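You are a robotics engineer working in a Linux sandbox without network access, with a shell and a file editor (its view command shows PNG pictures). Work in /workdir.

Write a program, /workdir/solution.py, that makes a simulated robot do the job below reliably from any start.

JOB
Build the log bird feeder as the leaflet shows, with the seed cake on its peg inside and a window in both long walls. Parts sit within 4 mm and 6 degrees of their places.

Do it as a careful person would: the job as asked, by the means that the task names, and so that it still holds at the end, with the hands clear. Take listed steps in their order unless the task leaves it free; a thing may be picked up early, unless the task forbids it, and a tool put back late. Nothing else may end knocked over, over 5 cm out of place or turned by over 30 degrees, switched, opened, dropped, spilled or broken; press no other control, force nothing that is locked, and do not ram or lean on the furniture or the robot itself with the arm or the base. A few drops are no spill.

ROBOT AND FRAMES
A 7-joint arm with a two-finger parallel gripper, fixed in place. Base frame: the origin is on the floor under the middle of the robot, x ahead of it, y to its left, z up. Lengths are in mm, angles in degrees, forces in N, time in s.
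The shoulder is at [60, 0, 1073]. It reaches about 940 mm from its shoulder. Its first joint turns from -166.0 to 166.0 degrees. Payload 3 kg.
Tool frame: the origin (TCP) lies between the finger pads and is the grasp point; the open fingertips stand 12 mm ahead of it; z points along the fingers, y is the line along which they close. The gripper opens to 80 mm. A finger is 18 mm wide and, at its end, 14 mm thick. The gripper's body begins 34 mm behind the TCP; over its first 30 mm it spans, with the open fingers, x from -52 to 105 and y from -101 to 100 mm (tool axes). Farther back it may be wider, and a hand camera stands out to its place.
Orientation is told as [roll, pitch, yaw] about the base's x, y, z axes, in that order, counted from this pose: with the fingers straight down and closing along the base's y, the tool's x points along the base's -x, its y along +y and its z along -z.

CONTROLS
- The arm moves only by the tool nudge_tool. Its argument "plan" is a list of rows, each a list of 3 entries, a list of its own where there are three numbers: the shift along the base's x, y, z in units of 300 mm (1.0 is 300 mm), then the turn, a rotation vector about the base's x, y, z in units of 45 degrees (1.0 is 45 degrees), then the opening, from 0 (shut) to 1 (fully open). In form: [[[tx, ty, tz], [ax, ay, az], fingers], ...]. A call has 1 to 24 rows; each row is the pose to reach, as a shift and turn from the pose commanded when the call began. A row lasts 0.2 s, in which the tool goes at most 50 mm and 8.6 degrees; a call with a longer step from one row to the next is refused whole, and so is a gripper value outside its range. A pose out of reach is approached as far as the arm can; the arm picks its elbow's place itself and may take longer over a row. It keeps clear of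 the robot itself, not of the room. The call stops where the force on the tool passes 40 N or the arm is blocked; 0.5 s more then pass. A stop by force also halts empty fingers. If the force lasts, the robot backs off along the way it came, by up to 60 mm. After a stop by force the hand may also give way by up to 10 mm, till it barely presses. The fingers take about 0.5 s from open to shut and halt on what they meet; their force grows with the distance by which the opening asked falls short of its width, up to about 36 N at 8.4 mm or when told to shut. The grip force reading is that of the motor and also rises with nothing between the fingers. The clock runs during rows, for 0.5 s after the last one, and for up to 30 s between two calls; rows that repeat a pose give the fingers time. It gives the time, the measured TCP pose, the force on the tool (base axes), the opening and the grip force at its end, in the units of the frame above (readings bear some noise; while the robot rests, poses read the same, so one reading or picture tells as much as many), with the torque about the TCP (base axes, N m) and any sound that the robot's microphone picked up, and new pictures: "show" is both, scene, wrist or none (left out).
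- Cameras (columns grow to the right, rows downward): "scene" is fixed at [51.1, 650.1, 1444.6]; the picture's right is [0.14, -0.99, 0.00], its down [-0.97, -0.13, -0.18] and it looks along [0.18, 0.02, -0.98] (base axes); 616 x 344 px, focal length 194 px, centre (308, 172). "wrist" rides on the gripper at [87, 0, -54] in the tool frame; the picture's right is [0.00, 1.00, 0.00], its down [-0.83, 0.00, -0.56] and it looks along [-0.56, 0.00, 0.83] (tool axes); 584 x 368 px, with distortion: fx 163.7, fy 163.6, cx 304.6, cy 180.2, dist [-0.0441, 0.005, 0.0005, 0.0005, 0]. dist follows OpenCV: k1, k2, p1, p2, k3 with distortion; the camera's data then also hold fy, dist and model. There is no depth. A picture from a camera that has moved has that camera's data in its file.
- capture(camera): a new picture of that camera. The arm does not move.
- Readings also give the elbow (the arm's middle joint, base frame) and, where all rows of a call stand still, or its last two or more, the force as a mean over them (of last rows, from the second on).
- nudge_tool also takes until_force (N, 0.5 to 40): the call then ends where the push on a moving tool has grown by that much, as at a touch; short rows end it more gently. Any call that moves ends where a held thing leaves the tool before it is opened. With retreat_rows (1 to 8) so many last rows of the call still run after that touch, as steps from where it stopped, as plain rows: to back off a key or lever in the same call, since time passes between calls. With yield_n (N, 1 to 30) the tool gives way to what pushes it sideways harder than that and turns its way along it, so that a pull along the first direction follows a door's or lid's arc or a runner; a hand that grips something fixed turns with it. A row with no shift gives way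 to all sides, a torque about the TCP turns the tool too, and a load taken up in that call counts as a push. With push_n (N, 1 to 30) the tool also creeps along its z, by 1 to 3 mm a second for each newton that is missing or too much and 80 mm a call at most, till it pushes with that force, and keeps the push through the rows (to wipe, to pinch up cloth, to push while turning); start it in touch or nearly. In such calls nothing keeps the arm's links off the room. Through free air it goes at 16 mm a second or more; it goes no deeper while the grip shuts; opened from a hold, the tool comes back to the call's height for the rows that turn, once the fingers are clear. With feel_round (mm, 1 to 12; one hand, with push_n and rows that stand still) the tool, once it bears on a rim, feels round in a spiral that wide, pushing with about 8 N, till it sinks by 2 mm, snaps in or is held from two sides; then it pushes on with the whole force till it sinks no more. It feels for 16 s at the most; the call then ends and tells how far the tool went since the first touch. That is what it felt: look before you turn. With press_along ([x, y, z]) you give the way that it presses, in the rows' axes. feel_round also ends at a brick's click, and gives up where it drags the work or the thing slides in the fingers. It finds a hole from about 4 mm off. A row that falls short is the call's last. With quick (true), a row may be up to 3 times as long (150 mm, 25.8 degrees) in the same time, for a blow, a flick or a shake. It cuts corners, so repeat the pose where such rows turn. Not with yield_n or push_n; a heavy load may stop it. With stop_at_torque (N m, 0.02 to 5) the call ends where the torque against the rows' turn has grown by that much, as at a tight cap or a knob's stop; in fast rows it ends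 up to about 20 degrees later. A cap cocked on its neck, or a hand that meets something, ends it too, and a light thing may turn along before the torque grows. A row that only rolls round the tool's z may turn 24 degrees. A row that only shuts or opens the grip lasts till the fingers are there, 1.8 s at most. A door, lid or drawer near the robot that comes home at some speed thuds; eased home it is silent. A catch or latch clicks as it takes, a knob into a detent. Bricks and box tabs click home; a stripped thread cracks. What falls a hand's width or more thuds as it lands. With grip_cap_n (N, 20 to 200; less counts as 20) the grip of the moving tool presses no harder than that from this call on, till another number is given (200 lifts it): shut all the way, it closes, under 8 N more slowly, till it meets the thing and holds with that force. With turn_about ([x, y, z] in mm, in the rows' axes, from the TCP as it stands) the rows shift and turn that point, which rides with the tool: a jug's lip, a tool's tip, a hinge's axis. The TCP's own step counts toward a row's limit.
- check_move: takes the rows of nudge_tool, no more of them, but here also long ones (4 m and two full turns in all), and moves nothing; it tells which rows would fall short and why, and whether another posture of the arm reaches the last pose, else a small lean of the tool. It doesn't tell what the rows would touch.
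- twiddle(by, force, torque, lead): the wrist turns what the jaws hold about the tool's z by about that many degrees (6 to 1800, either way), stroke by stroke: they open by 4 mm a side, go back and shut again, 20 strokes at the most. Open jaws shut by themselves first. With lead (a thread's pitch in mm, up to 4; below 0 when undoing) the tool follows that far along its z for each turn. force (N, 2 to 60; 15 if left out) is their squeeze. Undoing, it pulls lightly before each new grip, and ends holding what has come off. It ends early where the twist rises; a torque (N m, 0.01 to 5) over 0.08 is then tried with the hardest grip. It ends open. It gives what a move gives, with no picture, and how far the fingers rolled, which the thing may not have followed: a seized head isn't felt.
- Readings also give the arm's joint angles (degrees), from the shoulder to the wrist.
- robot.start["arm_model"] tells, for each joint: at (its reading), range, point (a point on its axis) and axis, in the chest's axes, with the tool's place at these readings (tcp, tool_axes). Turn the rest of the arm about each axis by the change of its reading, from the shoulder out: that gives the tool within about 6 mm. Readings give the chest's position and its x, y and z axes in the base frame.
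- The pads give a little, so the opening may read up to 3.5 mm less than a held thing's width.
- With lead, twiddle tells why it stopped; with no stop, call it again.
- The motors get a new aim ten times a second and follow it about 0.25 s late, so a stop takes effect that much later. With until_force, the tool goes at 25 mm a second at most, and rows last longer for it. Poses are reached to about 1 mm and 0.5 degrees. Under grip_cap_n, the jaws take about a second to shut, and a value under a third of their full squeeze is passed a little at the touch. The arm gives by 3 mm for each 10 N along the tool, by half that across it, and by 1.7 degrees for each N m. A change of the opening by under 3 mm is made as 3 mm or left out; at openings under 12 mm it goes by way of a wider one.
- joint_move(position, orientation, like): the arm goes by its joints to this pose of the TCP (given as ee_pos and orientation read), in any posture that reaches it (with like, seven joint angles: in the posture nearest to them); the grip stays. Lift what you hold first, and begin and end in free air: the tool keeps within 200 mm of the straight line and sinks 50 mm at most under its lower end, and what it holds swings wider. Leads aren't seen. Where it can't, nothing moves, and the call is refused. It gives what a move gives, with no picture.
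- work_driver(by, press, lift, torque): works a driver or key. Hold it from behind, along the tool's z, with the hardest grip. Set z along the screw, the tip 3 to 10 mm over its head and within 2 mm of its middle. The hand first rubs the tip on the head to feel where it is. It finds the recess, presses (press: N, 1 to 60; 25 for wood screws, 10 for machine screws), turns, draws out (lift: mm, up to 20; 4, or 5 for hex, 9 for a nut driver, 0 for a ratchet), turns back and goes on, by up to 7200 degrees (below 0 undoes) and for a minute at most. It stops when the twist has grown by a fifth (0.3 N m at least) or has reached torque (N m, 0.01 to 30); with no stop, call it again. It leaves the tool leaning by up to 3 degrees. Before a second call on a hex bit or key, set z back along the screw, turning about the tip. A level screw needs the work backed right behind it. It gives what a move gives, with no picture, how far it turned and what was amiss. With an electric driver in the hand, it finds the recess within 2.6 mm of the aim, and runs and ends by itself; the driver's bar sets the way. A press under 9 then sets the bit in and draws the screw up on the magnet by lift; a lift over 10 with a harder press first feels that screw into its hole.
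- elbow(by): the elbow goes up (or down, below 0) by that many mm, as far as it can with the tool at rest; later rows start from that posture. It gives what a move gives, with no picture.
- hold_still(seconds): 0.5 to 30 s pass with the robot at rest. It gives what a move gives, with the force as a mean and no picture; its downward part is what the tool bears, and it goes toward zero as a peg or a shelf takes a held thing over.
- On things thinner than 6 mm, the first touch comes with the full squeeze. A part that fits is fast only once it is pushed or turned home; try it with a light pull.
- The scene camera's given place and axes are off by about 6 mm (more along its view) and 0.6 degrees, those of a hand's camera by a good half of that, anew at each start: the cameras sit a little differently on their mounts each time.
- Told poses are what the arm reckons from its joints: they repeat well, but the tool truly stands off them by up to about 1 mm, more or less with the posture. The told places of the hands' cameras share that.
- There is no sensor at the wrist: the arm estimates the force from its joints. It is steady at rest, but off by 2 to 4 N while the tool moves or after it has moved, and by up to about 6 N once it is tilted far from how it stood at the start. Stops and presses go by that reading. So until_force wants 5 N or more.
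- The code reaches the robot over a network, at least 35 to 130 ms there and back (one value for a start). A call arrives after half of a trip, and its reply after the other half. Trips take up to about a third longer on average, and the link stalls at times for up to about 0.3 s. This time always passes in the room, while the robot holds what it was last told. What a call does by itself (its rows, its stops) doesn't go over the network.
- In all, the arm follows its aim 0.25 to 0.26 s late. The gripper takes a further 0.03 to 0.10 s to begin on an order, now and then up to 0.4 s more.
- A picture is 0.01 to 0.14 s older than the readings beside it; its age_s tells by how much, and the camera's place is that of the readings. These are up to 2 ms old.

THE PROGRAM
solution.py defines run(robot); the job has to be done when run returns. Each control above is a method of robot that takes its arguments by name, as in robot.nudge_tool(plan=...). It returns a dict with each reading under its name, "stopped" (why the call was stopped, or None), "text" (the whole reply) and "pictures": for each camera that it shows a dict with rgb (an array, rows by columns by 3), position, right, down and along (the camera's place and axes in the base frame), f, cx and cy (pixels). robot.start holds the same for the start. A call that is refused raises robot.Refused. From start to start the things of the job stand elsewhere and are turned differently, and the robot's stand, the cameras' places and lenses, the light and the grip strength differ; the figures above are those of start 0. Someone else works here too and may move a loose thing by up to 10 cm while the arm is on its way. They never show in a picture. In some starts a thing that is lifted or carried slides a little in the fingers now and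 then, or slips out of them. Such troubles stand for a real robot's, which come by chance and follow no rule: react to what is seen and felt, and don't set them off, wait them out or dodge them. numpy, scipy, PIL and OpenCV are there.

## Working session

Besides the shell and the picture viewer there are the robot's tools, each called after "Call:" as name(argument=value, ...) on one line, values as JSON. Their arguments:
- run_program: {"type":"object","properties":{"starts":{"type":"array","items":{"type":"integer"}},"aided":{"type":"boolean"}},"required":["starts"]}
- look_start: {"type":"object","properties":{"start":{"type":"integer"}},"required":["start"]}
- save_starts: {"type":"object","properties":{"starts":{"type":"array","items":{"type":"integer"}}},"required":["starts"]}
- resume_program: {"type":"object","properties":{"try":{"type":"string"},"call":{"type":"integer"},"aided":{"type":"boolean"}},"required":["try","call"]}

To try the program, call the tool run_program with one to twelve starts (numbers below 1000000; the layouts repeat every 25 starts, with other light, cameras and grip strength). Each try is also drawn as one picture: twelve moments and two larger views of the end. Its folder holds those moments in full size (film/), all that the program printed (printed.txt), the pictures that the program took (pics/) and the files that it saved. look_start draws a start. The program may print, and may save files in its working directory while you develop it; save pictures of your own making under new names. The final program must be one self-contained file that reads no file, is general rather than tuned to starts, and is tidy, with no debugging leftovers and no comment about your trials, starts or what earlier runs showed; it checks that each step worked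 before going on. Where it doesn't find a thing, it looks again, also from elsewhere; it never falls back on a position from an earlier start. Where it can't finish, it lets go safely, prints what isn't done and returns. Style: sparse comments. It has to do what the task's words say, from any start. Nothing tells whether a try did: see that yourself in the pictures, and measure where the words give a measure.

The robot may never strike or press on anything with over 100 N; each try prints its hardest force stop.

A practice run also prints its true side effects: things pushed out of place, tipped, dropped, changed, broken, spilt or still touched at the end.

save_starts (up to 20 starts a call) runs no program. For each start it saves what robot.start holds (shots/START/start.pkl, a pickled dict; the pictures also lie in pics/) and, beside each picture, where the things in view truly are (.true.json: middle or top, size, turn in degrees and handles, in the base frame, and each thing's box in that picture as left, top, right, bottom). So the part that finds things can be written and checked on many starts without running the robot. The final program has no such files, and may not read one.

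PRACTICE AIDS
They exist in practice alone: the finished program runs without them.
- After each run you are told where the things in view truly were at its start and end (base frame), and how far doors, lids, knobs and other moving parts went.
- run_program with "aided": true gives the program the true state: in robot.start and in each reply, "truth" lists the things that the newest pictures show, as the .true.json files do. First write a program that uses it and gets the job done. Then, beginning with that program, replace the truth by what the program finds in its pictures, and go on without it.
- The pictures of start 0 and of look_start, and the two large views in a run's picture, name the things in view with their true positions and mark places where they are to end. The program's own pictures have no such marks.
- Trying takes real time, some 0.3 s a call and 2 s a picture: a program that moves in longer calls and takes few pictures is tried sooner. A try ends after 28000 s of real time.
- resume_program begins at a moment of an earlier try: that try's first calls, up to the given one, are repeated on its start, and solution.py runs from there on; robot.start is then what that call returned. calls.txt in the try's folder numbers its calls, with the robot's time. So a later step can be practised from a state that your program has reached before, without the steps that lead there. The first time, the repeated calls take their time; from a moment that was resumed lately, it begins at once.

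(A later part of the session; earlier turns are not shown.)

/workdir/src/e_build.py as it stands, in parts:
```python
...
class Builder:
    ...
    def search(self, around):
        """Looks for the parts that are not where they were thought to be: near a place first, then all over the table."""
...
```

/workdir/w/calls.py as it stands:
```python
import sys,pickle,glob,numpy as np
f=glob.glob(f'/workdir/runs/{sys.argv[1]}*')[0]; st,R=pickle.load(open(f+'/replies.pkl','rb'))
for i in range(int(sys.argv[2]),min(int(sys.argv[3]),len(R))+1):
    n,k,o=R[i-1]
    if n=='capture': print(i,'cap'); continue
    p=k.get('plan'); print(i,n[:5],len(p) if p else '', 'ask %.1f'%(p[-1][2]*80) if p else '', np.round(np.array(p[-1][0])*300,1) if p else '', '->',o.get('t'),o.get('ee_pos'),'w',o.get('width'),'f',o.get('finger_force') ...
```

View /workdir/w/a.png

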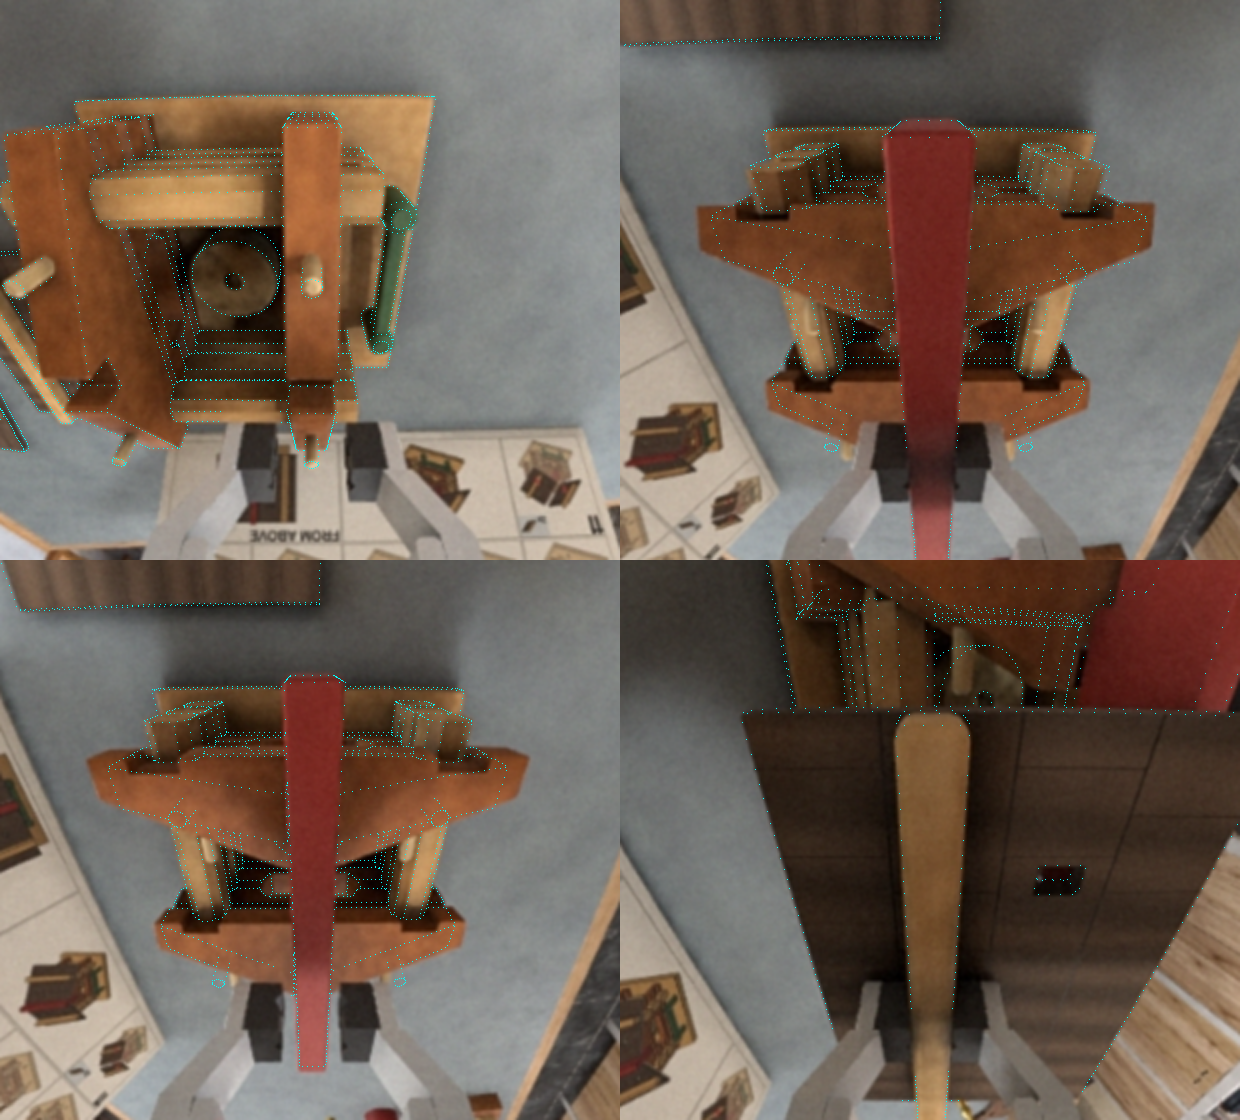

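```bash
cd /workdir/w && awk '$1>=285 && $1<=356' ../runs/041_start308/log.txt | cut -c1-5,16-170; python3 show.py 041_start308 | tr '|' '\n' | sed -n '68,100p' | tr '\n' '|'
```

```text
 285   house True [0.4] [-0.04  0.45 -0.06 -0.   -0.   -0.04]
 285   slot [ 0.  0.  0. -0. -0.  0.]
 285   seated 0.57 [-0.65  0.22 -0.    0.    0.   -0.13]
 285 === STEP 7 gable
 285 pick gable [529. 540. 765.] c0.0 at [ 0.  0. 26.] dir [ 0.  0. -1.] close [0. 1. 0.] open 40
 287   there True gable 0.47 [-0.12  0.18  0.   -0.   -0.   -0.13]
 290   grip 17.6 25.2
 293   held 0.57 [ 0.07 -0.27 -1.61 -0.39  1.32 -0.21] w 17.6
 293   house True [0.42] [-0.14 -0.01 -0.3  -0.   -0.   -0.02]
 293   slot [ 0.19 -0.12 -0.   -0.    0.   -0.2 ]
 295   insert from [-0.91  0.47  8.75  0.02  0.33  0.22]
 296      down [-0.23 -0.12  1.15 -0.18 -0.08  0.21] [-1.2, 0.1, 8.4]
 296   inserted
 300   house True [0.39] [ 0.31  0.33  0.02 -0.   -0.   -0.01]
 300   slot [-0.12  0.07 -0.    0.   -0.   -0.2 ]
 300   SEARCH [('notch-up log', 1)] [495.45 394.27 844.14]
 302    spotted 1 (260, 0.55, (0,)) []
 308    spotted 4 (260, 0.4, (0, 25, 60, 95)) []
 322    spotted 7 (2000, 0.15, (0, 25)) [('notch-up log', array([ 913., -395.,  752.]), 0.36, array([0.  , 0.71, 0.71]), False)]
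 322   SEARCHED [] missing [('notch-up log', 1)]
 322   NOT SEATED 0.30 [ 0.03  2.4   2.69 16.69 -1.12  0.03]
 324   straighten [61.5, 3.1, 39.0, 116.5, -1.8, 61.4, 1.6] [94.5, 2.3, 5.7, 116.6, -0.3, 61.2, 0.2]
 324 pick gable [387. 572. 765.] c0.0 at [ 0.  0. 26.] dir [ 0.  0. -1.] close [0. 1. 0.] open 40
 326   there True gable 0.53 [ 0.31 -0.49 -0.   -0.   -0.   -0.32]
 329   grip 17.6 24.9
 332   held 0.41 [-3.46  0.38 -0.94 -0.01  8.9  -0.59] w 17.6
 332   SLID gable 0.41 [-3.46  0.38 -0.94 -0.01  8.9  -0.59]
 332   house False [0.05] [ 0. -0. -0. -0. -0. -0.]
 332   SET ASIDE
 333   held 0.42 [ 0.08  0.16  0.04  0.21 -0.03  0.05] w 17.6
 335   held 0.40 [ 0.2   0.27 -0.02 -0.13 -0.34  0.32] w 17.6
 335   SLID gable 0.40 [ 0.2   0.27 -0.02 -0.13 -0.34  0.32]
 340   there True gable 0.53 [-0.34 -0.91 -0.    0.    0.   -0.35]
 344   HOUSE MOVED [ 52.15  -2.14   0.29  -0.    -0.   -15.4 ]
 344 pick gable [461. 645. 765.] c0.0 at [ 0.  0. 26.] dir [ 0.  0. -1.] close [0. 1. 0.] open 40
 346   there True gable 0.45 [ 0.17 -0.05  0.    0.    0.   -0.06]
 349   grip 17.6 24.5
 353   straighten [48.1, 23.7, -12.3, 119.2, 8.8, 37.2, -90.2] [36.0, 7.4, -0.1, 110.0, 0.1, 62.6, -84.2]
 355   held 0.51 [ 0.15  0.28 -1.42 -0.33  1.23 -0.2 ] w 17.6
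 355   house False [0.03] [-0.  0.  0. -0.  0.  0.]
 355   SET ASIDE
 356   held 0.54 [ 0.15 -0.04 -0.15 -0.06  0.04 -0.02] w 17.6
 67 held gable | 68 slot gable | 69 slot  | 70 spot  | 71 spot  | 72 spot  | 73 spot  | 74 spot  | 75 spot notch-u | 76 spot notch-u | 77 spot notch-u | 78 spot notch-u | 79 seated  | 80 there gable | 81 held gable | 82 held gable | 83 held gable | 84 there gable | 85 there gable | 86 held gable | 87 held gable | 88 held gable | 89 there gable | 90 there gable | 91 held gable | 92 held gable | 93 held gable | 94 there gable | 95 there gable | 96 held gable | 97 held gable | 98 held gable | 99 there gable |
```

```bash
cd /workdir/w && K=2 C=20,300,150,460 N=2 python3 show.py 041_start308 68 69 70 81
```

```text
(no output)
```

View /workdir/w/a.png

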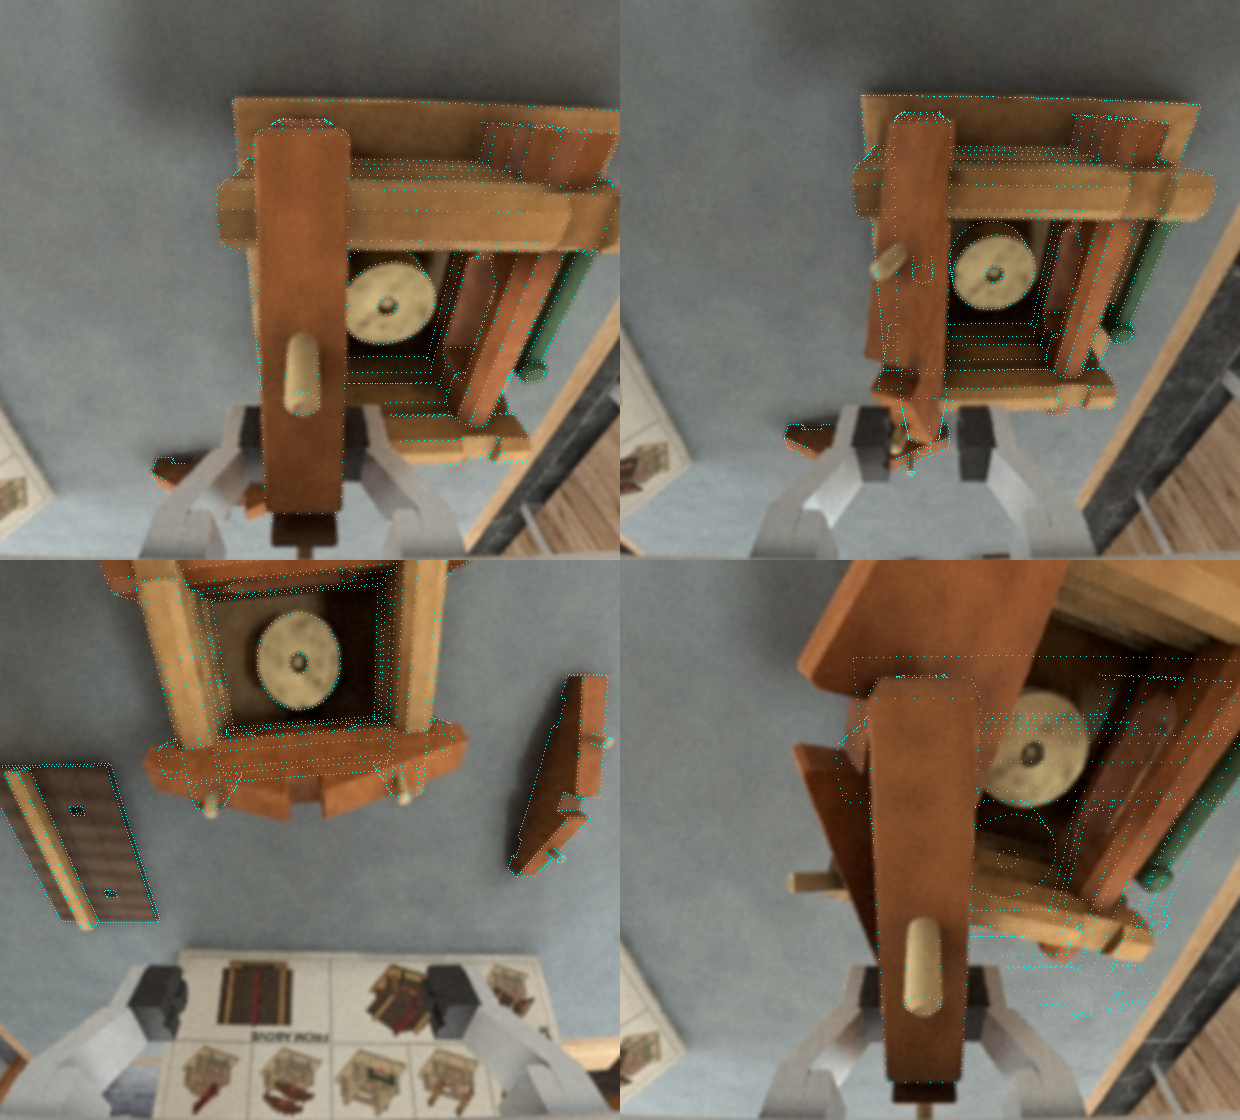

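```bash
cd /workdir/w && cat > t12.py <<'EOF'
import glob,re,numpy as np,collections,sys
np.set_printoptions(precision=1,suppress=True,linewidth=220)
R=collections.defaultdict(list)
for f in sorted(g for r in sys.argv[1:] for g in glob.glob(f'/workdir/runs/{r}_*/log.txt')):
    for l in open(f):
        m=re.search(r'pick (.*?) \[',l)
        if m: kind=m.group(1); tot=np.zeros(6); lv=[]
        m=re.search(r'held ([\d.]+) \[(.*?)\]',l)
        if m: tot=tot+np.array(m.group(2).split(),float)
        if 'insert from' in l: lv=[]
        m=re.search(r'(down|ring) \[(.*?)\]',l)
        if m: lv.append(float(m.group(2).split()[2]))
        if 'inserted' in l: R[kind].append((lv[-1],tot[0],tot[2],tot[4],lv[-1]-tot[2]))
for k,v in R.items():
    v=np.array(v); print(k,len(v))
    for i,n in enumerate(['level','dx','dz','dpitch','level-dz']): print('    %-9s'%n,np.percentile(v[:,i],[0,5,25,50,75,95,100]))
EOF
python3 t12.py 037 041
```

```text
cake 24
    level     [-1.7 -1.5 -1.2 -1.  -0.4  0.5  1. ]
    dx        [-0.2 -0.2 -0.1 -0.   0.   0.1  0.2]
    dz        [-2.9 -1.7 -1.  -0.3 -0.   0.1  0.8]
    dpitch    [-0.4 -0.3  0.1  0.4  0.7  1.3  1.8]
    level-dz  [-1.9 -1.7 -1.1 -0.5  0.8  1.6  2.1]
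short log 140
    level     [-0.5 -0.1  0.2  0.4  0.6  1.   2.1]
    dx        [-1.7 -0.6 -0.3 -0.1  0.   0.4  1.3]
    dz        [-4.7 -1.5  0.3  0.6  0.8  1.1  2.1]
    dpitch    [-3.1 -0.3 -0.   0.   0.1  0.2  4.9]
    level-dz  [-1.4 -1.  -0.6 -0.2  0.   2.3  5.7]
notch-up log 47
    level     [-0.3 -0.2 -0.   0.2  0.3  0.7  1.1]
    dx        [-2.1 -1.1 -0.4 -0.1  0.1  0.4  0.7]
    dz        [-3.9 -1.1  0.   0.4  0.8  1.   1.9]
    dpitch    [-0.9 -0.2  0.   0.1  0.2  2.4  5.6]
    level-dz  [-1.8 -1.1 -0.6 -0.3  0.2  1.4  3.7]
notch-down log 46
    level     [-0.4 -0.3 -0.   0.2  0.5  0.9  1.2]
    dx        [-1.4 -0.8 -0.3 -0.2  0.1  0.3  1.8]
    dz        [-5.1 -0.7  0.1  0.3  0.7  1.1  2.5]
    dpitch    [-6.8 -1.2 -0.2 -0.   0.1  1.5  3. ]
    level-dz  [-1.3 -0.7 -0.5 -0.2  0.1  1.1  5.8]
perch 23
    level     [0.3 0.6 0.8 0.9 1.1 1.4 1.6]
    dx        [-1.2 -0.8 -0.4 -0.1  0.2  0.3  0.5]
    dz        [-4.  -1.5 -0.2  0.4  0.5  0.9  1.2]
    dpitch    [-0.5 -0.1 -0.   0.1  0.2  0.5  1.6]
    level-dz  [-0.3  0.1  0.3  0.6  1.   3.   4.3]
gable 45
    level     [-1.9 -1.4 -0.8 -0.4  0.1  0.9  1.1]
    dx        [-1.  -0.8 -0.4 -0.1  0.   0.2  0.3]
    dz        [-1.8 -1.6 -1.2 -0.6  0.   0.6  0.9]
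    dpitch    [-1.1 -0.2  0.1  0.8  1.2  1.4  1.5]
    level-dz  [-1.3 -1.1 -0.3 -0.   0.6  1.4  2.8]
ridge 24
    level     [-0.6  0.   0.6  0.8  1.   1.2  1.5]
    dx        [-1.  -0.8 -0.5 -0.2  0.3  0.6  0.6]
    dz        [-19.1  -1.7  -0.2   0.3   0.8   1.2   2.1]
    dpitch    [-1.  -0.7 -0.3 -0.1  0.3  0.9  1.5]
    level-dz  [-1.1 -0.5 -0.   0.2  0.9  2.8 20.6]
roof half 42
    level     [-1.  -0.7 -0.3  0.   0.3  0.5  0.8]
    dx        [-0.7 -0.5 -0.2  0.1  0.3  0.7  0.8]
    dz        [-5.  -2.3  0.1  0.4  0.6  0.9  1. ]
    dpitch    [-0.4 -0.2 -0.1 -0.   0.   0.3  0.4]
    level-dz  [-1.4 -1.2 -0.8 -0.3  0.2  1.7  5.8]
```

```bash
cd /workdir/w && echo 302; awk '$1>=254 && $1<=350' ../runs/041_start302/log.txt | grep -E 'pick|STEP|ASIDE' | cut -c1-5,16-170; echo 323; awk '$1>=370 && $1<=384' ../runs/041_start323/log.txt | cut -c1-5,16-230; echo 305;  awk '$1>=335 && $1<=362' ../runs/041_start305/log.txt | cut -c1-5,16-150; python3 calls.py 041_start323 374 378 | cut -c1-250
```

```text
302
 256 === STEP 6 perch
 256 pick perch [623.  63. 757.] c6.1 at [-9.  0. 32.] dir [ 0.  0. -1.] close [0. 1. 0.] open 32
 262   SET ASIDE
 270 pick perch [616.  68. 757.] c6.1 at [-9.  0. 32.] dir [ 0.  0. -1.] close [0. 1. 0.] open 32
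 276   SET ASIDE
 284 pick perch [616.  69. 757.] c6.1 at [-9.  0. 32.] dir [ 0.  0. -1.] close [0. 1. 0.] open 32
 290   SET ASIDE
 298 pick perch [616.  68. 757.] c6.1 at [-9.  0. 32.] dir [ 0.  0. -1.] close [0. 1. 0.] open 32
 304   SET ASIDE
 312 pick perch [616.  68. 757.] c6.1 at [-9.  0. 32.] dir [ 0.  0. -1.] close [0. 1. 0.] open 32
 318   SET ASIDE
 326 pick perch [616.  68. 757.] c6.1 at [-9.  0. 32.] dir [ 0.  0. -1.] close [0. 1. 0.] open 32
 332   SET ASIDE
 340 pick perch [616.  68. 757.] c6.1 at [-9.  0. 32.] dir [ 0.  0. -1.] close [0. 1. 0.] open 32
323
 371   house True [0.47] [ 0.24 -0.03  0.25  0.    0.    0.02]
 371   slot [ 0.45 -0.27  0.01  0.    0.    0.35]
 371   seated 0.72 [ 0.22 -0.33  0.01  0.    0.    0.34]
 371 === STEP 9 roof half
 371 pick roof half [616. -87. 749.] c1.3 at [-0. 17. 20.] dir [ 0.  0. -1.] close [ 0. -1.  0.] open 33
 373   there True roof half 0.75 [ 0.83 -0.32  0.   -0.    0.    0.08]
 376 STOP stopped in row 1: the force on the tool passed its limit at 40 N (the readings are from after the stop); the commanded pose is now the measured one [616.1, -104.8, 759.3] [-1.3, -0.3, 1.0] 15.6
 377   grip 11.6 27.0
 380   held 0.56 [-0.16  0.06  0.76  0.18 -0.02  0.26] w 11.6
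 380   house True [0.34, 0.33] [-0.2   0.19  0.59  0.    0.    0.16]
 380   slot [-1.15  0.24  0.12 -0.   -0.14  0.32]
 382   insert from [  0.17 -10.31  22.56   0.18  -0.13  -0.11]
 383      down [-0.79  0.1  -0.12  0.08  0.14  0.01] [-1.3, -0.3, 3.7]
 383   inserted
305
 335   grip 13.7 39.8
 338   held 0.70 [ 0.08 -0.03  0.75 -0.47 -0.09  0.48] w 13.7
 338   house True [0.38] [-0.32  0.67 -0.06  0.    0.    0.04]
 338   slot [-0.62  0.43  0.    0.    0.   -0.56]
 340   insert from [-0.47 -0.37 23.31 -0.17  0.01  0.58]
 341      down [-0.67  0.07  0.71 -0.17 -0.09  0.08] [2.2, -1.4, 0.6]
 341   inserted
 345   house True [0.34, 0.35] [ 0.04 -0.44 -0.29  0.    0.   -0.14]
 345   slot [-0.68  0.43  0.    0.    0.   -0.49]
 345   NOT SEATED 0.59 [-1.31 -0.88  2.02 -0.5   0.64  0.06]
 345 pick ridge [363. 482. 868.] c0.0 at [ 0.  0. 17.] dir [ 0.  0. -1.] close [0. 1. 0.] open 36
 347   there True ridge 0.65 [-0.23  0.28  0.34 -0.11  0.38 -0.  ]
 350   grip 13.7 40.5
 353   held 0.63 [ 0.25  0.04 -1.26 -0.12 -0.73  0.11] w 13.7
 353   house True [0.36] [ 0.02  0.18  0.37  0.    0.   -0.03]
 353   slot [-0.75  0.41  0.    0.    0.   -0.46]
 355   insert from [-0.43  0.38 23.86 -0.13  0.09  0.14]
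 356      down [-0.36 -0.5   1.16 -0.23  0.19  0.14] [3.5, -1.3, 0.8]
 356   inserted
 360   house True [0.37] [-0.08  0.27  0.19 -0.    0.    0.08]
 360   slot [-0.74  0.36  0.   -0.    0.   -0.4 ]
 360   seated 0.68 [-0.68  0.18  0.   -0.    0.    0.  ]
 360 === STEP 9 roof half
 360 pick roof half [518. 339. 750.] c1.3 at [-0. 17. 20.] dir [ 0.  0. -1.] close [ 0. -1.  0.] open 33
 362   there True roof half 0.63 [ 0.08 -0.55  0.   -0.   -0.    0.08]
374 nudge 1 ask 33.0 [ -0.1   0.  -15. ] -> 678.0 [615.9, -105.0, 798.6] w 32.6 f 0.0 [-0.4, 0.1, 0.9] 
375 nudge 9 ask 33.0 [  0.   0. -40.] -> 680.4 [616.2, -104.9, 759.3] w 32.8 f 0.1 [-0.8, 1.4, 1.4] 
376 nudge 3 ask 0.0 [0. 0. 0.] -> 681.2 [616.1, -104.8, 759.3] w 15.6 f 0.1 [-1.3, -0.3, 1.0] stopped in row 1: the force on the tool passe
377 nudge 2 ask 0.0 [0. 0. 0.] -> 682.4 [616.1, -104.8, 759.5] w 11.6 f 27.0 [-0.8, -0.2, 1.5] 
378 nudge 3 ask 0.0 [ 0.  0. 30.] -> 683.5 [616.4, -104.9, 788.7] w 11.6 f 26.4 [0.9, 1.5, -0.8] 
```

```bash
cd /workdir; wc -l src/*.py; cat src/e_build.py
```

```text
  232 src/a_shapes.py
  584 src/b_vision.py
  340 src/c_plan.py
  111 src/d_arm.py
  549 src/e_build.py
 1816 total


# ---------------------------------------------------------------- the job

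FAMILIES = [["roof half"], ["cake"], ["ridge"], ["perch"], ["notch-up log", "notch-down log", "gable"], ["short log"]]
LOW, HIGH = np.array([-500, -700]), np.array([1100, 1100])
SOFT_GRIP = (56, 50.2, 47.0)  # openings that ease the fingers onto the cake, to about 2 N


class Stuck(Exception):
    pass


def upright(kinds):
    return [(kind, 0) for kind in kinds]


def any_way(kinds):
    """The kinds with the rolls that look different."""
    rolls = {"short log": (0, 45, 90), "notch-up log": (0, 45, 90), "notch-down log": (0, 45), "gable": (0, 60, 90),
             "ridge": (0, 60, 90, 180), "perch": (0, 60, 90)}
    return [(kind, roll) for kind in kinds for roll in rolls.get(kind, [0])]


class Builder:
    def __init__(self, robot):
        self.arm = Arm(robot)
        self.scene = self.mat = None
        self.carried = self.held = self.hold = self.origin = None

    # ---- getting about

    def route(self, goal):
        """A way over everything, as low as it can be, to a pose in free air."""
        arm, points = self.arm, hand_points(max(self.arm.opening, self.arm.width))[::2]
        if self.carried:
            points = np.vstack([points, apply(self.held, self.carried.shape.skin[::4])])
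        relief = self.scene.relief(self.scene.others(self.carried), (arm.aim[:3, 3] + goal[:3, 3]) / 2, extent=800, cell=4.0)
        options = []
        for pull in (0, 40, 100, 200):
            path = arc(arm.aim, goal, pull)
            clear = (path[:, 2, 3] - relief.room(path, points, 20)).max() + 14
            path[:, 2, 3] = np.linspace(max(arm.aim[2, 3], clear), max(goal[2, 3], clear), len(path))
            options.append((clear + pull / 4 + 100 * np.isinf(strain(path)).sum(), path))
        path = min(options, key=lambda option: option[0])[1]
        lift = [path[0]] * 2 if path[0, 2, 3] > arm.aim[2, 3] + 1 else []
        drop = [path[-1], goal] if path[-1, 2, 3] > goal[2, 3] + 1 else []
        return *lift, *path[1:], *drop

    def travel(self, goal):
        arm = self.arm
        if arm.move(*self.route(goal)):
            return True
        if arm.stopped:
            return False
        arm.straighten()
        return arm.move(*self.route(goal))

    def look_at(self, point, height, yaw=0, pitch=0):
        """A picture from about this height over the point, from further back or up where there is no room."""
        offset = point - SHOULDER
        relief = self.scene.relief(self.scene.others(self.carried), point, extent=500, cell=4.0)
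        for back in range(0, 400, 20):
            pose = from_polar(max(norm(offset[:2]) - back, 360), heading(offset), self.scene.table, yaw, pitch) @ shift(-40, 0, -height)
            pose[2, 3] += max(20 - relief.room(pose[None], hand_points(80), 20)[0], 0)
            if strain(pose[None])[0] < 4:
                break
        self.arm.opening = self.arm.opening if self.carried else 80.0
        self.travel(pose)
        return self.arm.look()

    def swing(self, radius, azimuth):
        arm = self.arm
        for _ in range(2):
            if arm.move(*arc(moved(arm.aim, (OVERVIEW - arm.aim[2, 3]) * Z), from_polar(radius, azimuth, OVERVIEW))):
                return
            arm.straighten()
        raise Stuck("the arm could not look round")

    def sweep(self, radius, azimuths):
        views, now = [], polar(self.arm.aim)[1]
        for azimuth in sorted(azimuths, reverse=abs(now - max(azimuths)) < abs(now - min(azimuths))):
            self.swing(radius, azimuth)
            views.append(self.arm.look())
        return views

    # ---- finding things

    def find_floor(self):
        """Looks over the table from above; returns the pictures."""
        views = []
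        for radius, azimuths in ((400, range(-30, 91, 24)), (560, range(-75, 102, 22))):
            views += self.sweep(radius, azimuths)
            locate_camera(views)
            table, self.mat = find_table(views, LOW, HIGH)
            for floor in detect(upright(["floor"]), 1, views, LOW, HIGH, table, self.mat, least=0.15):
                facing = heading(floor.middle - SHOULDER)
                self.swing(400, facing + 9)
                self.arm.straighten()
                views += self.sweep(620, np.linspace(facing - 45, min(facing + 63, 104), 7))
                fixtures = find_leaflet(views, LOW, HIGH, table, self.mat, facing)
                self.scene = Scene(table, floor, fixtures, Ground(views, LOW, HIGH, table, self.mat, [floor] + fixtures))
                return views
        raise Stuck("the feeder's floor was not found")

    def measure_floor(self, far):
        """Fits the floor, the table's height and the camera's mount to close pictures, and returns these."""
        scene, guess = self.scene, self.arm.mount.copy()
        for rise, least in ((0, 0.6), (-6, 0.56), (6, 0.52), (-3, 0.48), (3, 0.44)):
            centre, table, self.arm.mount[:] = scene.floor.middle, scene.table + rise, guess
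            close = [self.look_at(centre, *how) for how in ((190, 0, 0), (130, -80, 0), (150, 0, -22), (120, 0, 18), (130, 100, 0))]
            for floor in detect(upright(["floor"]), 1, close[:1], centre[:2] - 250, centre[:2] + 250, table, self.mat, least=0.05):
                views = close + nearest_views(far, floor.middle, 3)
                table = calibrate([floor], views, table, (10, 10, 8, 6, 5, 4), 200)
                table = calibrate([floor], views, table, (5, 4, 3, 2, 2, 1.5, 1.5))
                scene.floor.pose = floor.pose
                if evidence([floor], close, [], self.mat) > least:
                    scene.table = table
                    return close
        raise Stuck("the feeder's floor could not be measured")

    def survey(self):
        views = self.find_floor()
        scene, close = self.scene, self.measure_floor(views)
        scene.fixtures = find_leaflet(views, LOW, HIGH, scene.table, self.mat, heading(scene.floor.middle - SHOULDER))
        views += close
        for kinds in FAMILIES:
            scene.loose += detect(upright(kinds), self.lacking(kinds) + 1, views, LOW, HIGH, scene.table, self.mat, scene.others(None), 0.2)
        for part in sorted(scene.loose, key=lambda p: heading(p.middle - SHOULDER)):
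            if not any(norm(v.eye - part.middle) < 270 for v in nearest_views(views, part.middle, 1)):
                views.append(self.look_at(part.middle, 150))
        found = [identify(part, upright(kinds), views, scene.others(part), scene.table, self.mat)
                 for kinds in FAMILIES for part in scene.loose if part.kind in kinds]
        scene.loose = []
        self.adopt([part for part in found if part.score > FOUND])
        scene.table = calibrate(scene.others(None), views, scene.table, (2, 1.5, 1.5, 1.2))
        scene.ground = Ground(views, LOW, HIGH, scene.table, self.mat, scene.others(None) + scene.fixtures)
        if any(map(self.lacking, FAMILIES)):
            self.search(scene.floor.middle)

    def lacking(self, kinds):
        """How many parts of these kinds are not accounted for."""
        pieces = set(map(piece, kinds))
        return sum(STOCK[name] for name in pieces) - sum(piece(p.kind) in pieces for p in self.scene.others(None))

    def adopt(self, parts):
        for part in distinct(parts, self.scene.others(None)):
            if self.lacking([part.kind]):
                self.scene.loose.append(part)
                self.scene.ground.explain(part)

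    def spot_missing(self, views, around, spread, least, lifts=(0,)):
        scene = self.scene
        low, high = np.maximum(around[:2] - spread, LOW), np.minimum(around[:2] + spread, HIGH)
        return [part for kinds in FAMILIES if self.lacking(kinds) for part in
                detect(any_way(kinds), self.lacking(kinds), views, low, high, scene.table, self.mat, scene.others(None), least, lifts)]

    def examine(self, around, heights, lifts=(0,)):
        """Looks at a place from several sides, till what is missing has been found there."""
        views = []
        for height, (yaw, pitch) in zip(heights, ((0, 0), (80, 0), (0, -22), (-60, 12))):
            views.append(self.look_at(around, height, yaw, pitch))
            if self.scene.floor in self.review(views[-1], 280):
                self.find_house()
            if len(views) in (1, len(heights)):
                more = len(views) > 1
                self.adopt(self.spot_missing(views, around, 260, FOUND + 0.1 if more else SURE, lifts if more else (0,)))
            if not any(map(self.lacking, FAMILIES)):
                return True
        return False

    def search(self, around):
        """Looks for the parts that are not where they were thought to be: near a place first, then all over the table."""
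        around, lifts = np.append(around[:2], self.scene.table), (0, 25, 60, 95)
        if self.examine(around, (210, 200, 190, 220), lifts):
            return
        facing = heading(self.scene.floor.middle - SHOULDER)
        views = self.sweep(560, np.linspace(facing - 50, min(facing + 70, 100), 7))
        for part in self.spot_missing(views, around, 2000, 0.15, lifts[:2]):
            if self.lacking([part.kind]) and self.examine(part.middle, (150, 150, 170), lifts):
                return

    def still_there(self, part, view):
        """Refits a loose part to the picture; False if it isn't there."""
        trial = settle(copy.copy(part), [view], self.scene.others(part), self.mat)
        if trial.score > FOUND:
            part.pose, part.score = trial.pose, trial.score
        return trial.score > FOUND

    def review(self, view, radius):
        """Returns the things that should show well in this picture and don't; the loose ones among them are forgotten."""
        scene, gone = self.scene, []

        def shows(part, others):
            spots, distance = part.skin[::40], norm(part.middle - view.eye)
            return distance < min(radius, 2 * (view.eye[2] - scene.table)) and len(view.sees(spots, part.near(others))) > 0.7 * len(spots)

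        for part in scene.loose:
            if part is not self.carried and shows(part, scene.others(part)):
                colours = colour_share([part], [view], scene.others(part), self.mat)
                if colours * edge_share([part], [view], scene.others(part)) < FOUND and not self.still_there(part, view) and colours < 0.55:
                    gone.append(part)
        scene.loose = [p for p in scene.loose if p not in gone]
        if shows(scene.floor, scene.loose) and evidence(scene.house, [view], scene.loose, self.mat) < HOUSE and not self.track_house(view):
            gone.append(scene.floor)
        return gone

    def refit_house(self, moves, views):
        """Fits the house to the pictures, starting from each of the moves; False if it isn't there."""
        scene = self.scene
        score, house = fit_house(scene.house, [shift(z=scene.table - scene.floor.pose[2, 3]) @ m for m in moves], views, scene.loose, self.mat)
        if HOUSE / 2 < score < 0.35 or len(moves) > 1:
            nudges = [shift(d) for d in (0, 3, -3)] + [shift(y=d) for d in (3, -3)] + [turn(Z, d) for d in (3, -3)]
            score, house = fit_house(house, [house[0].pose @ n @ inv(house[0].pose) for n in nudges], views, scene.loose, self.mat)
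        for part, fitted in zip(scene.house, house) if score > HOUSE else ():
            part.pose = fitted.pose
        return score > HOUSE

    def track_house(self, view):
        return self.refit_house([np.eye(4)], [view])

    def find_house(self):
        scene, centre = self.scene, self.scene.floor.middle
        for height in (250, 290, 210):
            views = [self.look_at(centre, height, yaw) for yaw in (0, 80)]
            if self.refit_house([move for view in views for move in house_moves(scene.house, view, scene.loose, self.mat, 2)], views):
                return scene.ground.explain(scene.floor)
        raise Stuck("the feeder is no longer where it stood, and was not found again")

    def track_held(self, view):
        """Refits the carried part, which may have slid or been pressed square in the fingers."""
        part, tool, trials = self.carried, view.tool, []
        others, centre = part.near(self.scene.others(part)), apply(self.held, self.hold.tool[:3, 3])
        kind, slack = ("pinched cake", (0.3, 1, 1, 1, 1, 0.01)) if part.kind == "cake" else (part.kind, (4, 1, 4, 1, 4, 1))
        for sunk, pitch in itertools.product((0, 6), (0, 9, -9)) if part.kind != "cake" else [(0, 0)]:
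            trial = Part(kind, shift(z=-sunk) @ tool @ shift(*centre) @ turn(Y, pitch) @ shift(*-centre) @ self.held)
            fit([trial], [view], others, (10, 7, 5), (0.02, *slack[1:]), tool[:3, :3])
            fit([trial], [view], others, (5, 4, 3, 2, 1.5), slack, tool[:3, :3])
            trial.score = evidence([trial], [view], others, self.mat)
            trials.append(trial)
            if trial.score > FOUND + 0.15:
                break
        best = max(trials, key=lambda p: p.score + 0.08 * (p is trials[0]))
        part.pose, part.score, self.held = best.pose, best.score, inv(tool) @ best.pose

    def slot_pose(self, step, slot, view):
        """Where the slot is, going by the parts that it rests on."""
        scene = self.scene
        supports = [p for p in scene.house if p.step is not None and p.step == STEPS[step][2]]
        if not supports:
            return scene.floor.pose @ slot
        for part in supports:
            fit([part], [view], scene.others(part), (2, 1.5, 1.2), (0.15, 0.15, 0.02, 1e-3, 0.02, 0.1), part.pose[:3, :3])
        nominal = np.array([apply(p.slot, X * apply(inv(p.slot), slot[:3, 3])[0]) for p in supports])
        actual = np.array([apply(p.pose @ inv(p.slot), point) for p, point in zip(supports, nominal)])
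        yaw = heading(actual[1] - actual[0]) - heading(nominal[1] - nominal[0])
        return shift(*actual.mean(0)) @ turn(Z, yaw) @ shift(*-nominal.mean(0)) @ slot

    # ---- handling

    def pick(self, grasp):
        """Takes the part up; False if it has to be planned anew."""
        arm, scene, part = self.arm, self.scene, grasp.part
        arm.opening, planned = grasp.opening, part.pose @ grasp.tool
        if not self.travel(moved(planned, 55 * Z)):
            return self.back_off(planned, part.middle)
        view = arm.look()
        if not self.still_there(part, view):
            scene.loose.remove(part)
        gone = self.review(view, 230) if part in scene.loose else [part]
        if gone:
            return self.back_off(planned, gone[0].middle)
        goal = part.pose @ grasp.tool
        if rows_between(planned, goal, 12) > 0.5:
            return False
        if not (arm.move(moved(goal, 40 * Z)) and arm.move(goal, pace=5, until_force=10)):
            return self.back_off(planned, part.middle)
        for opening in SOFT_GRIP if part.kind == "cake" else [0]:
            arm.grip(opening)
        if not self.gripped(grasp, 0.3 * abs(polar(goal)[5]) + 3 * part.propped):
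            arm.grip(grasp.opening)
            return self.back_off(planned, part.middle)
        if part.kind == "cake":
            arm.opening = min(arm.opening, arm.width + 1)
            spin = turn(Z, heading(-grasp.tool[:, 0]))
            part.pose, grasp = part.pose @ spin, grasp._replace(tool=inv(spin) @ grasp.tool)
        self.carried, self.hold, self.origin = part, grasp, arm.pose
        self.held = turn(X, grasp.roll) @ inv(arm.pose) @ part.pose
        self.held[1, 3] -= apply(self.held, grasp.tool[:3, 3])[1]
        arm.rise(30, pace=12)
        return self.holding()

    def push(self, plan):
        """Pushes a part along with the shut fingers."""
        arm, part, planned = self.arm, plan.part, plan.part.pose @ plan.tool
        if not self.expect(part, self.look_at(part.middle, 150)) or rows_between(planned, part.pose @ plan.tool, 12) > 0.5:
            return
        arm.opening, start, slack = 0, part.pose @ plan.tool, 5 * plan.slide / norm(plan.slide)
        if not (self.travel(moved(start, 40 * Z)) and arm.move(start, pace=5, until_force=10)):
            return self.back_off(planned, part.middle)
        arm.move(moved(start, plan.slide + slack), pace=5, until_force=12)
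        arm.move(moved(arm.aim, -slack), moved(arm.aim, 60 * Z - slack), pace=12)
        self.scene.failed.append(planned)
        part.pose = pushed(part, start[:3, 3], plan.slide) @ part.pose
        self.expect(part, self.look_at(part.middle, 150))

    def back_off(self, pose, around):
        """After a failed approach: notes the pose, gets clear and looks at what lies around."""
        self.scene.failed.append(pose)
        self.arm.rise(50)
        self.search(around)
        return False

    def gripped(self, grasp, slack):
        if grasp.part.kind == "cake":
            return self.arm.width > SOFT_GRIP[-1] - 3 and self.arm.squeeze < 6
        return abs(self.arm.width - grasp.width + 0.7) < 2.5 + slack and self.arm.width > 3

    def holding(self):
        """Whether the part is still in the fingers; if not, it is looked for."""
        arm, part = self.arm, self.carried
        part.pose = arm.pose @ self.held
        if part.kind == "cake":
            if arm.squeeze > 0.8 or colour_share([part], [arm.look()], [], self.mat) > 0.6:
                return True
        elif self.gripped(self.hold, 6):
            return True
        self.carried = None
        self.scene.loose.remove(part)
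        arm.rise(40)
        self.search(part.middle)
        return False

    def carry(self, pose, height):
        """Brings the held part to this height over a pose; False if it didn't get there."""
        arrived = self.travel(moved(pose @ inv(self.held), height * Z))
        if self.holding() and not arrived:
            self.scene.failed.append(pose @ inv(self.held))
            self.arm.rise(30)
        return arrived and self.carried is not None

    def let_go(self, aside=0):
        arm, part = self.arm, self.carried
        part.pose, self.carried = arm.pose @ self.held, None
        arm.grip(self.hold.width + 4)
        clear = arm.aim @ shift(z=-30)
        arm.move(clear, moved(clear, 20 * Z + aside), pace=12)

    def set_aside(self, step):
        arm, part = self.arm, self.carried
        self.track_held(arm.look())
        spot = self.scene.free_spot(part, self.held, round(self.hold.width + 4), step)
        if spot is None:
            raise Stuck(f"there is no room to put the {part.kind} down")
        if not self.carry(spot.release, 20):
            return
        self.track_held(arm.look())
        arm.move(moved(spot.release @ inv(self.held), 8 * Z))
        arm.move(moved(spot.release @ inv(self.held), -4 * Z), pace=2, until_force=7)
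        if self.holding():
            self.let_go()
            part.pose, part.propped = spot.pose, False
            self.expect(part, arm.look())

    def expect(self, part, view):
        """Whether a part lies where it should; if not, it is looked for."""
        if self.still_there(part, view):
            return True
        self.scene.loose.remove(part)
        self.search(part.middle)
        return False

    def insert(self, seat, depth, enough):
        """Lowers the held part till it is `enough` near its seat; where it catches, slides it in widening rings under a light push."""
        arm, spot = self.arm, (0, 0, 0)

        def at(height, x, y, yaw):
            return moved(seat @ shift(x, y) @ turn(Z, yaw), height * Z) @ inv(self.held)

        def height():
            return (inv(seat) @ arm.pose @ self.held)[2, 3] / seat[2, 2]

        for _ in range(4):
            arm.move(at(-2, *spot), pace=2, until_force=8)
            level = height()
            if level < enough:
                return True
            for radius in (0.7, 1.3, 1.9, 2.5)[:3 if level < 2.2 else 4]:
                wiggle = 1 if level < 0.7 * depth else 0.2 * radius
                ring = [(radius * np.cos(a), radius * np.sin(a), wiggle * np.sin(2 * a + 0.8))
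                        for a in np.linspace(0, 2 * np.pi, int(6 + 4 * radius))]
                arm.run([at(level - 1.4, *point) for point in ring])
                if height() < level - 0.8:
                    spot = ring[-1]
                    break
            else:
                break
        return height() < enough

    def build_in(self, step, slot, variant):
        arm, scene, part, depth = self.arm, self.scene, self.carried, BUILD[self.carried.kind].depth
        seat = scene.floor.pose @ slot @ variant
        # A roof half hides the house from the camera, unless the hand stands back.
        back = -70 * seat[:3, 0] * np.sign(self.held[0, 0]) * (part.kind == "roof half")
        if not self.carry(moved(seat, back), depth + 14):
            return
        for enough in (1.2, 1.8, 2.4):
            view = arm.look()
            self.track_held(view)
            if not self.track_house(view):
                self.set_aside(step)
                return self.find_house()
            seat = self.slot_pose(step, slot, view) @ variant
            above = moved(seat @ inv(self.held), (depth + 14) * Z)
            arm.move(above, pace=15)
            arm.move(moved(above, -11 * Z), pace=6)
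            if self.insert(seat, depth, enough):
                break
            arm.move(above, moved(above, back), pace=6)
            if not self.holding():
                return
        else:
            return scene.failed.append(seat @ inv(self.held))
        square = scene.floor.pose @ slot @ variant @ inv(self.held)
        square[2, 3] = arm.pose[2, 3] + 0.3
        arm.move(square, pace=1.5)
        self.let_go(back)
        view = arm.look()
        self.track_house(view)
        part.step, part.slot = step, slot if part.kind == "roof half" else slot @ variant
        scene.loose.remove(part)
        scene.house.append(part)
        self.check_seat(part, view)
        if abs(arm.joints[2]) > 25:
            arm.straighten()

    def check_seat(self, part, view):
        """Measures how a part of the house sits; if it is out of its place, it counts as loose again."""
        scene, pose, trials = self.scene, self.slot_pose(part.step, part.slot, view), []
        for height, pitch, roll in ((0, 0, 0), (6, 0, 0), (3, 3, 0), (3, -3, 0), (2, 0, 12), (2, 0, -12)):
            trial = Part(part.kind, moved(pose, height * Z) @ turn(Y, pitch) @ turn(X, roll))
            fit([trial], [view], scene.others(part), (5, 3, 2, 1.5), (2, 2, 2, 1, 2, 1), pose[:3, :3])
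            trial.score = evidence([trial], [view], scene.others(part), self.mat)
            trials.append(trial)
        best = max(trials, key=lambda p: p.score + 0.05 * (p is trials[0]))
        step, rotvec = gap(pose, best.pose)
        part.score = best.score
        if best.score > FOUND and norm(best.skin - apply(pose, part.shape.skin)).max() < 3.6:
            part.pose = moved(pose, step * (1, 1, 0), rotvec * Z)
            return
        scene.house.remove(part)
        part.pose, part.propped = best.pose, True
        if best.score > FOUND + 0.1:
            scene.loose.append(part)
        else:
            self.search(part.middle)

    def supply(self, kind):
        """The loose parts for a step; a window log that lies otherwise counts as one of this kind, turned over."""
        parts = [p for p in self.scene.loose if piece(p.kind) == piece(kind)]
        for part, side in itertools.product(parts, (1, -1)):
            if part.doubtful:
                view = self.look_at(part.middle + side * 130 * part.pose[:3, 1] * (1, 1, 0), 130)
                tell_window(part, [view], self.scene.others(part), self.mat)
        others = sum(p.kind != kind and p.pose[2, 2] > 0.7 for p in parts + self.scene.house if piece(p.kind) == piece(kind))
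        for part in parts:
            if part.kind != kind and (part.pose[2, 2] <= 0.7 or others > 2 and not any(p.kind == kind for p in parts)):
                part.kind, part.pose = kind, part.pose @ shift(z=24) @ turn(X, 180)
        return [p for p in parts if p.kind == kind]

    def choose(self, step, slots):
        """The next grasp, and whether its part is to be built in rather than moved out of the way."""
        scene, kind = self.scene, STEPS[step][0]
        if not self.supply(kind):
            self.search(scene.floor.middle)
        parts = self.supply(kind)
        if not parts:
            raise Stuck(f"no {kind} was found")
        grasps = [scene.grasp(p, scene.others(p), slots) for p in parts]
        if all(g.tool is None for g in grasps):
            grasps = [scene.next_grasp(p, slots) for p in parts]
        if all(g.tool is None for g in grasps):
            grasps = [scene.push(p) for p in parts]
        grasp = min(grasps, key=lambda g: g.cost + norm(g.part.middle - scene.floor.middle) / 80 - 100 * g.part.propped)
        if grasp.tool is None:
            raise Stuck(f"the hand can't get at a {kind}")
        urgent = scene.endangered(step, grasp.part)
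        rescue = scene.next_grasp(urgent) if urgent else None
        return (rescue, False) if rescue and rescue.tool is not None else (grasp, grasp.part.kind == kind)

    def do_step(self, step):
        wanted = False
        for _ in range(24):
            slots = self.scene.open_slots(step)
            if not slots:
                return
            if not self.carried:
                grasp, wanted = self.choose(step, slots)
                if not (self.pick if grasp.slide is None else self.push)(grasp):
                    continue
            seat = self.scene.seat_for(self.carried, self.held, slots) if wanted else None
            if seat:
                self.build_in(step, *seat)
            else:
                self.set_aside(step)
        raise Stuck(f"the {STEPS[step][0]} would not go in")

    def inspect(self):
        """Looks round the finished house; outer parts that have left their places count as loose again."""
        scene = self.scene
        for part in [p for p in scene.house if p.kind in ("perch", "roof half")]:
            view = self.look_at(part.middle + 0.6 * (part.middle - scene.floor.middle), 130 + part.middle[2] - scene.table)
            if self.track_house(view):
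                self.check_seat(part, view)
            else:
                self.find_house()

    def unfinished(self):
        slots = [self.scene.open_slots(step) if self.scene else STEPS[step][1] for step in range(len(STEPS))]
        return [f"{len(left)} x {kind}" for (kind, _, _), left in zip(STEPS, slots) if left]

    def build(self):
        for _ in range(3):
            for step in range(len(STEPS)):
                self.do_step(step)
            self.inspect()
            if not self.unfinished():
                return
        raise Stuck("parts keep leaving their places")

    def withdraw(self):
        """Takes the hand clear; a part that it still holds goes back to where it was picked up."""
        if self.carried:
            self.travel(moved(self.origin, 20 * Z))
            self.arm.move(moved(self.origin, -4 * Z), pace=2, until_force=7)
            self.let_go()
        self.arm.rise(max(OVERVIEW - self.arm.aim[2, 3], 0))


def run(robot):
    builder = Builder(robot)
    try:
        builder.survey()
        builder.build()
        print("The bird feeder is built.")
    except (Stuck, robot.Refused) as reason:
        print(f"Stopped: {reason}. Not built in: {', '.join(builder.unfinished()) or 'nothing'}.")
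    finally:
        builder.withdraw()
```

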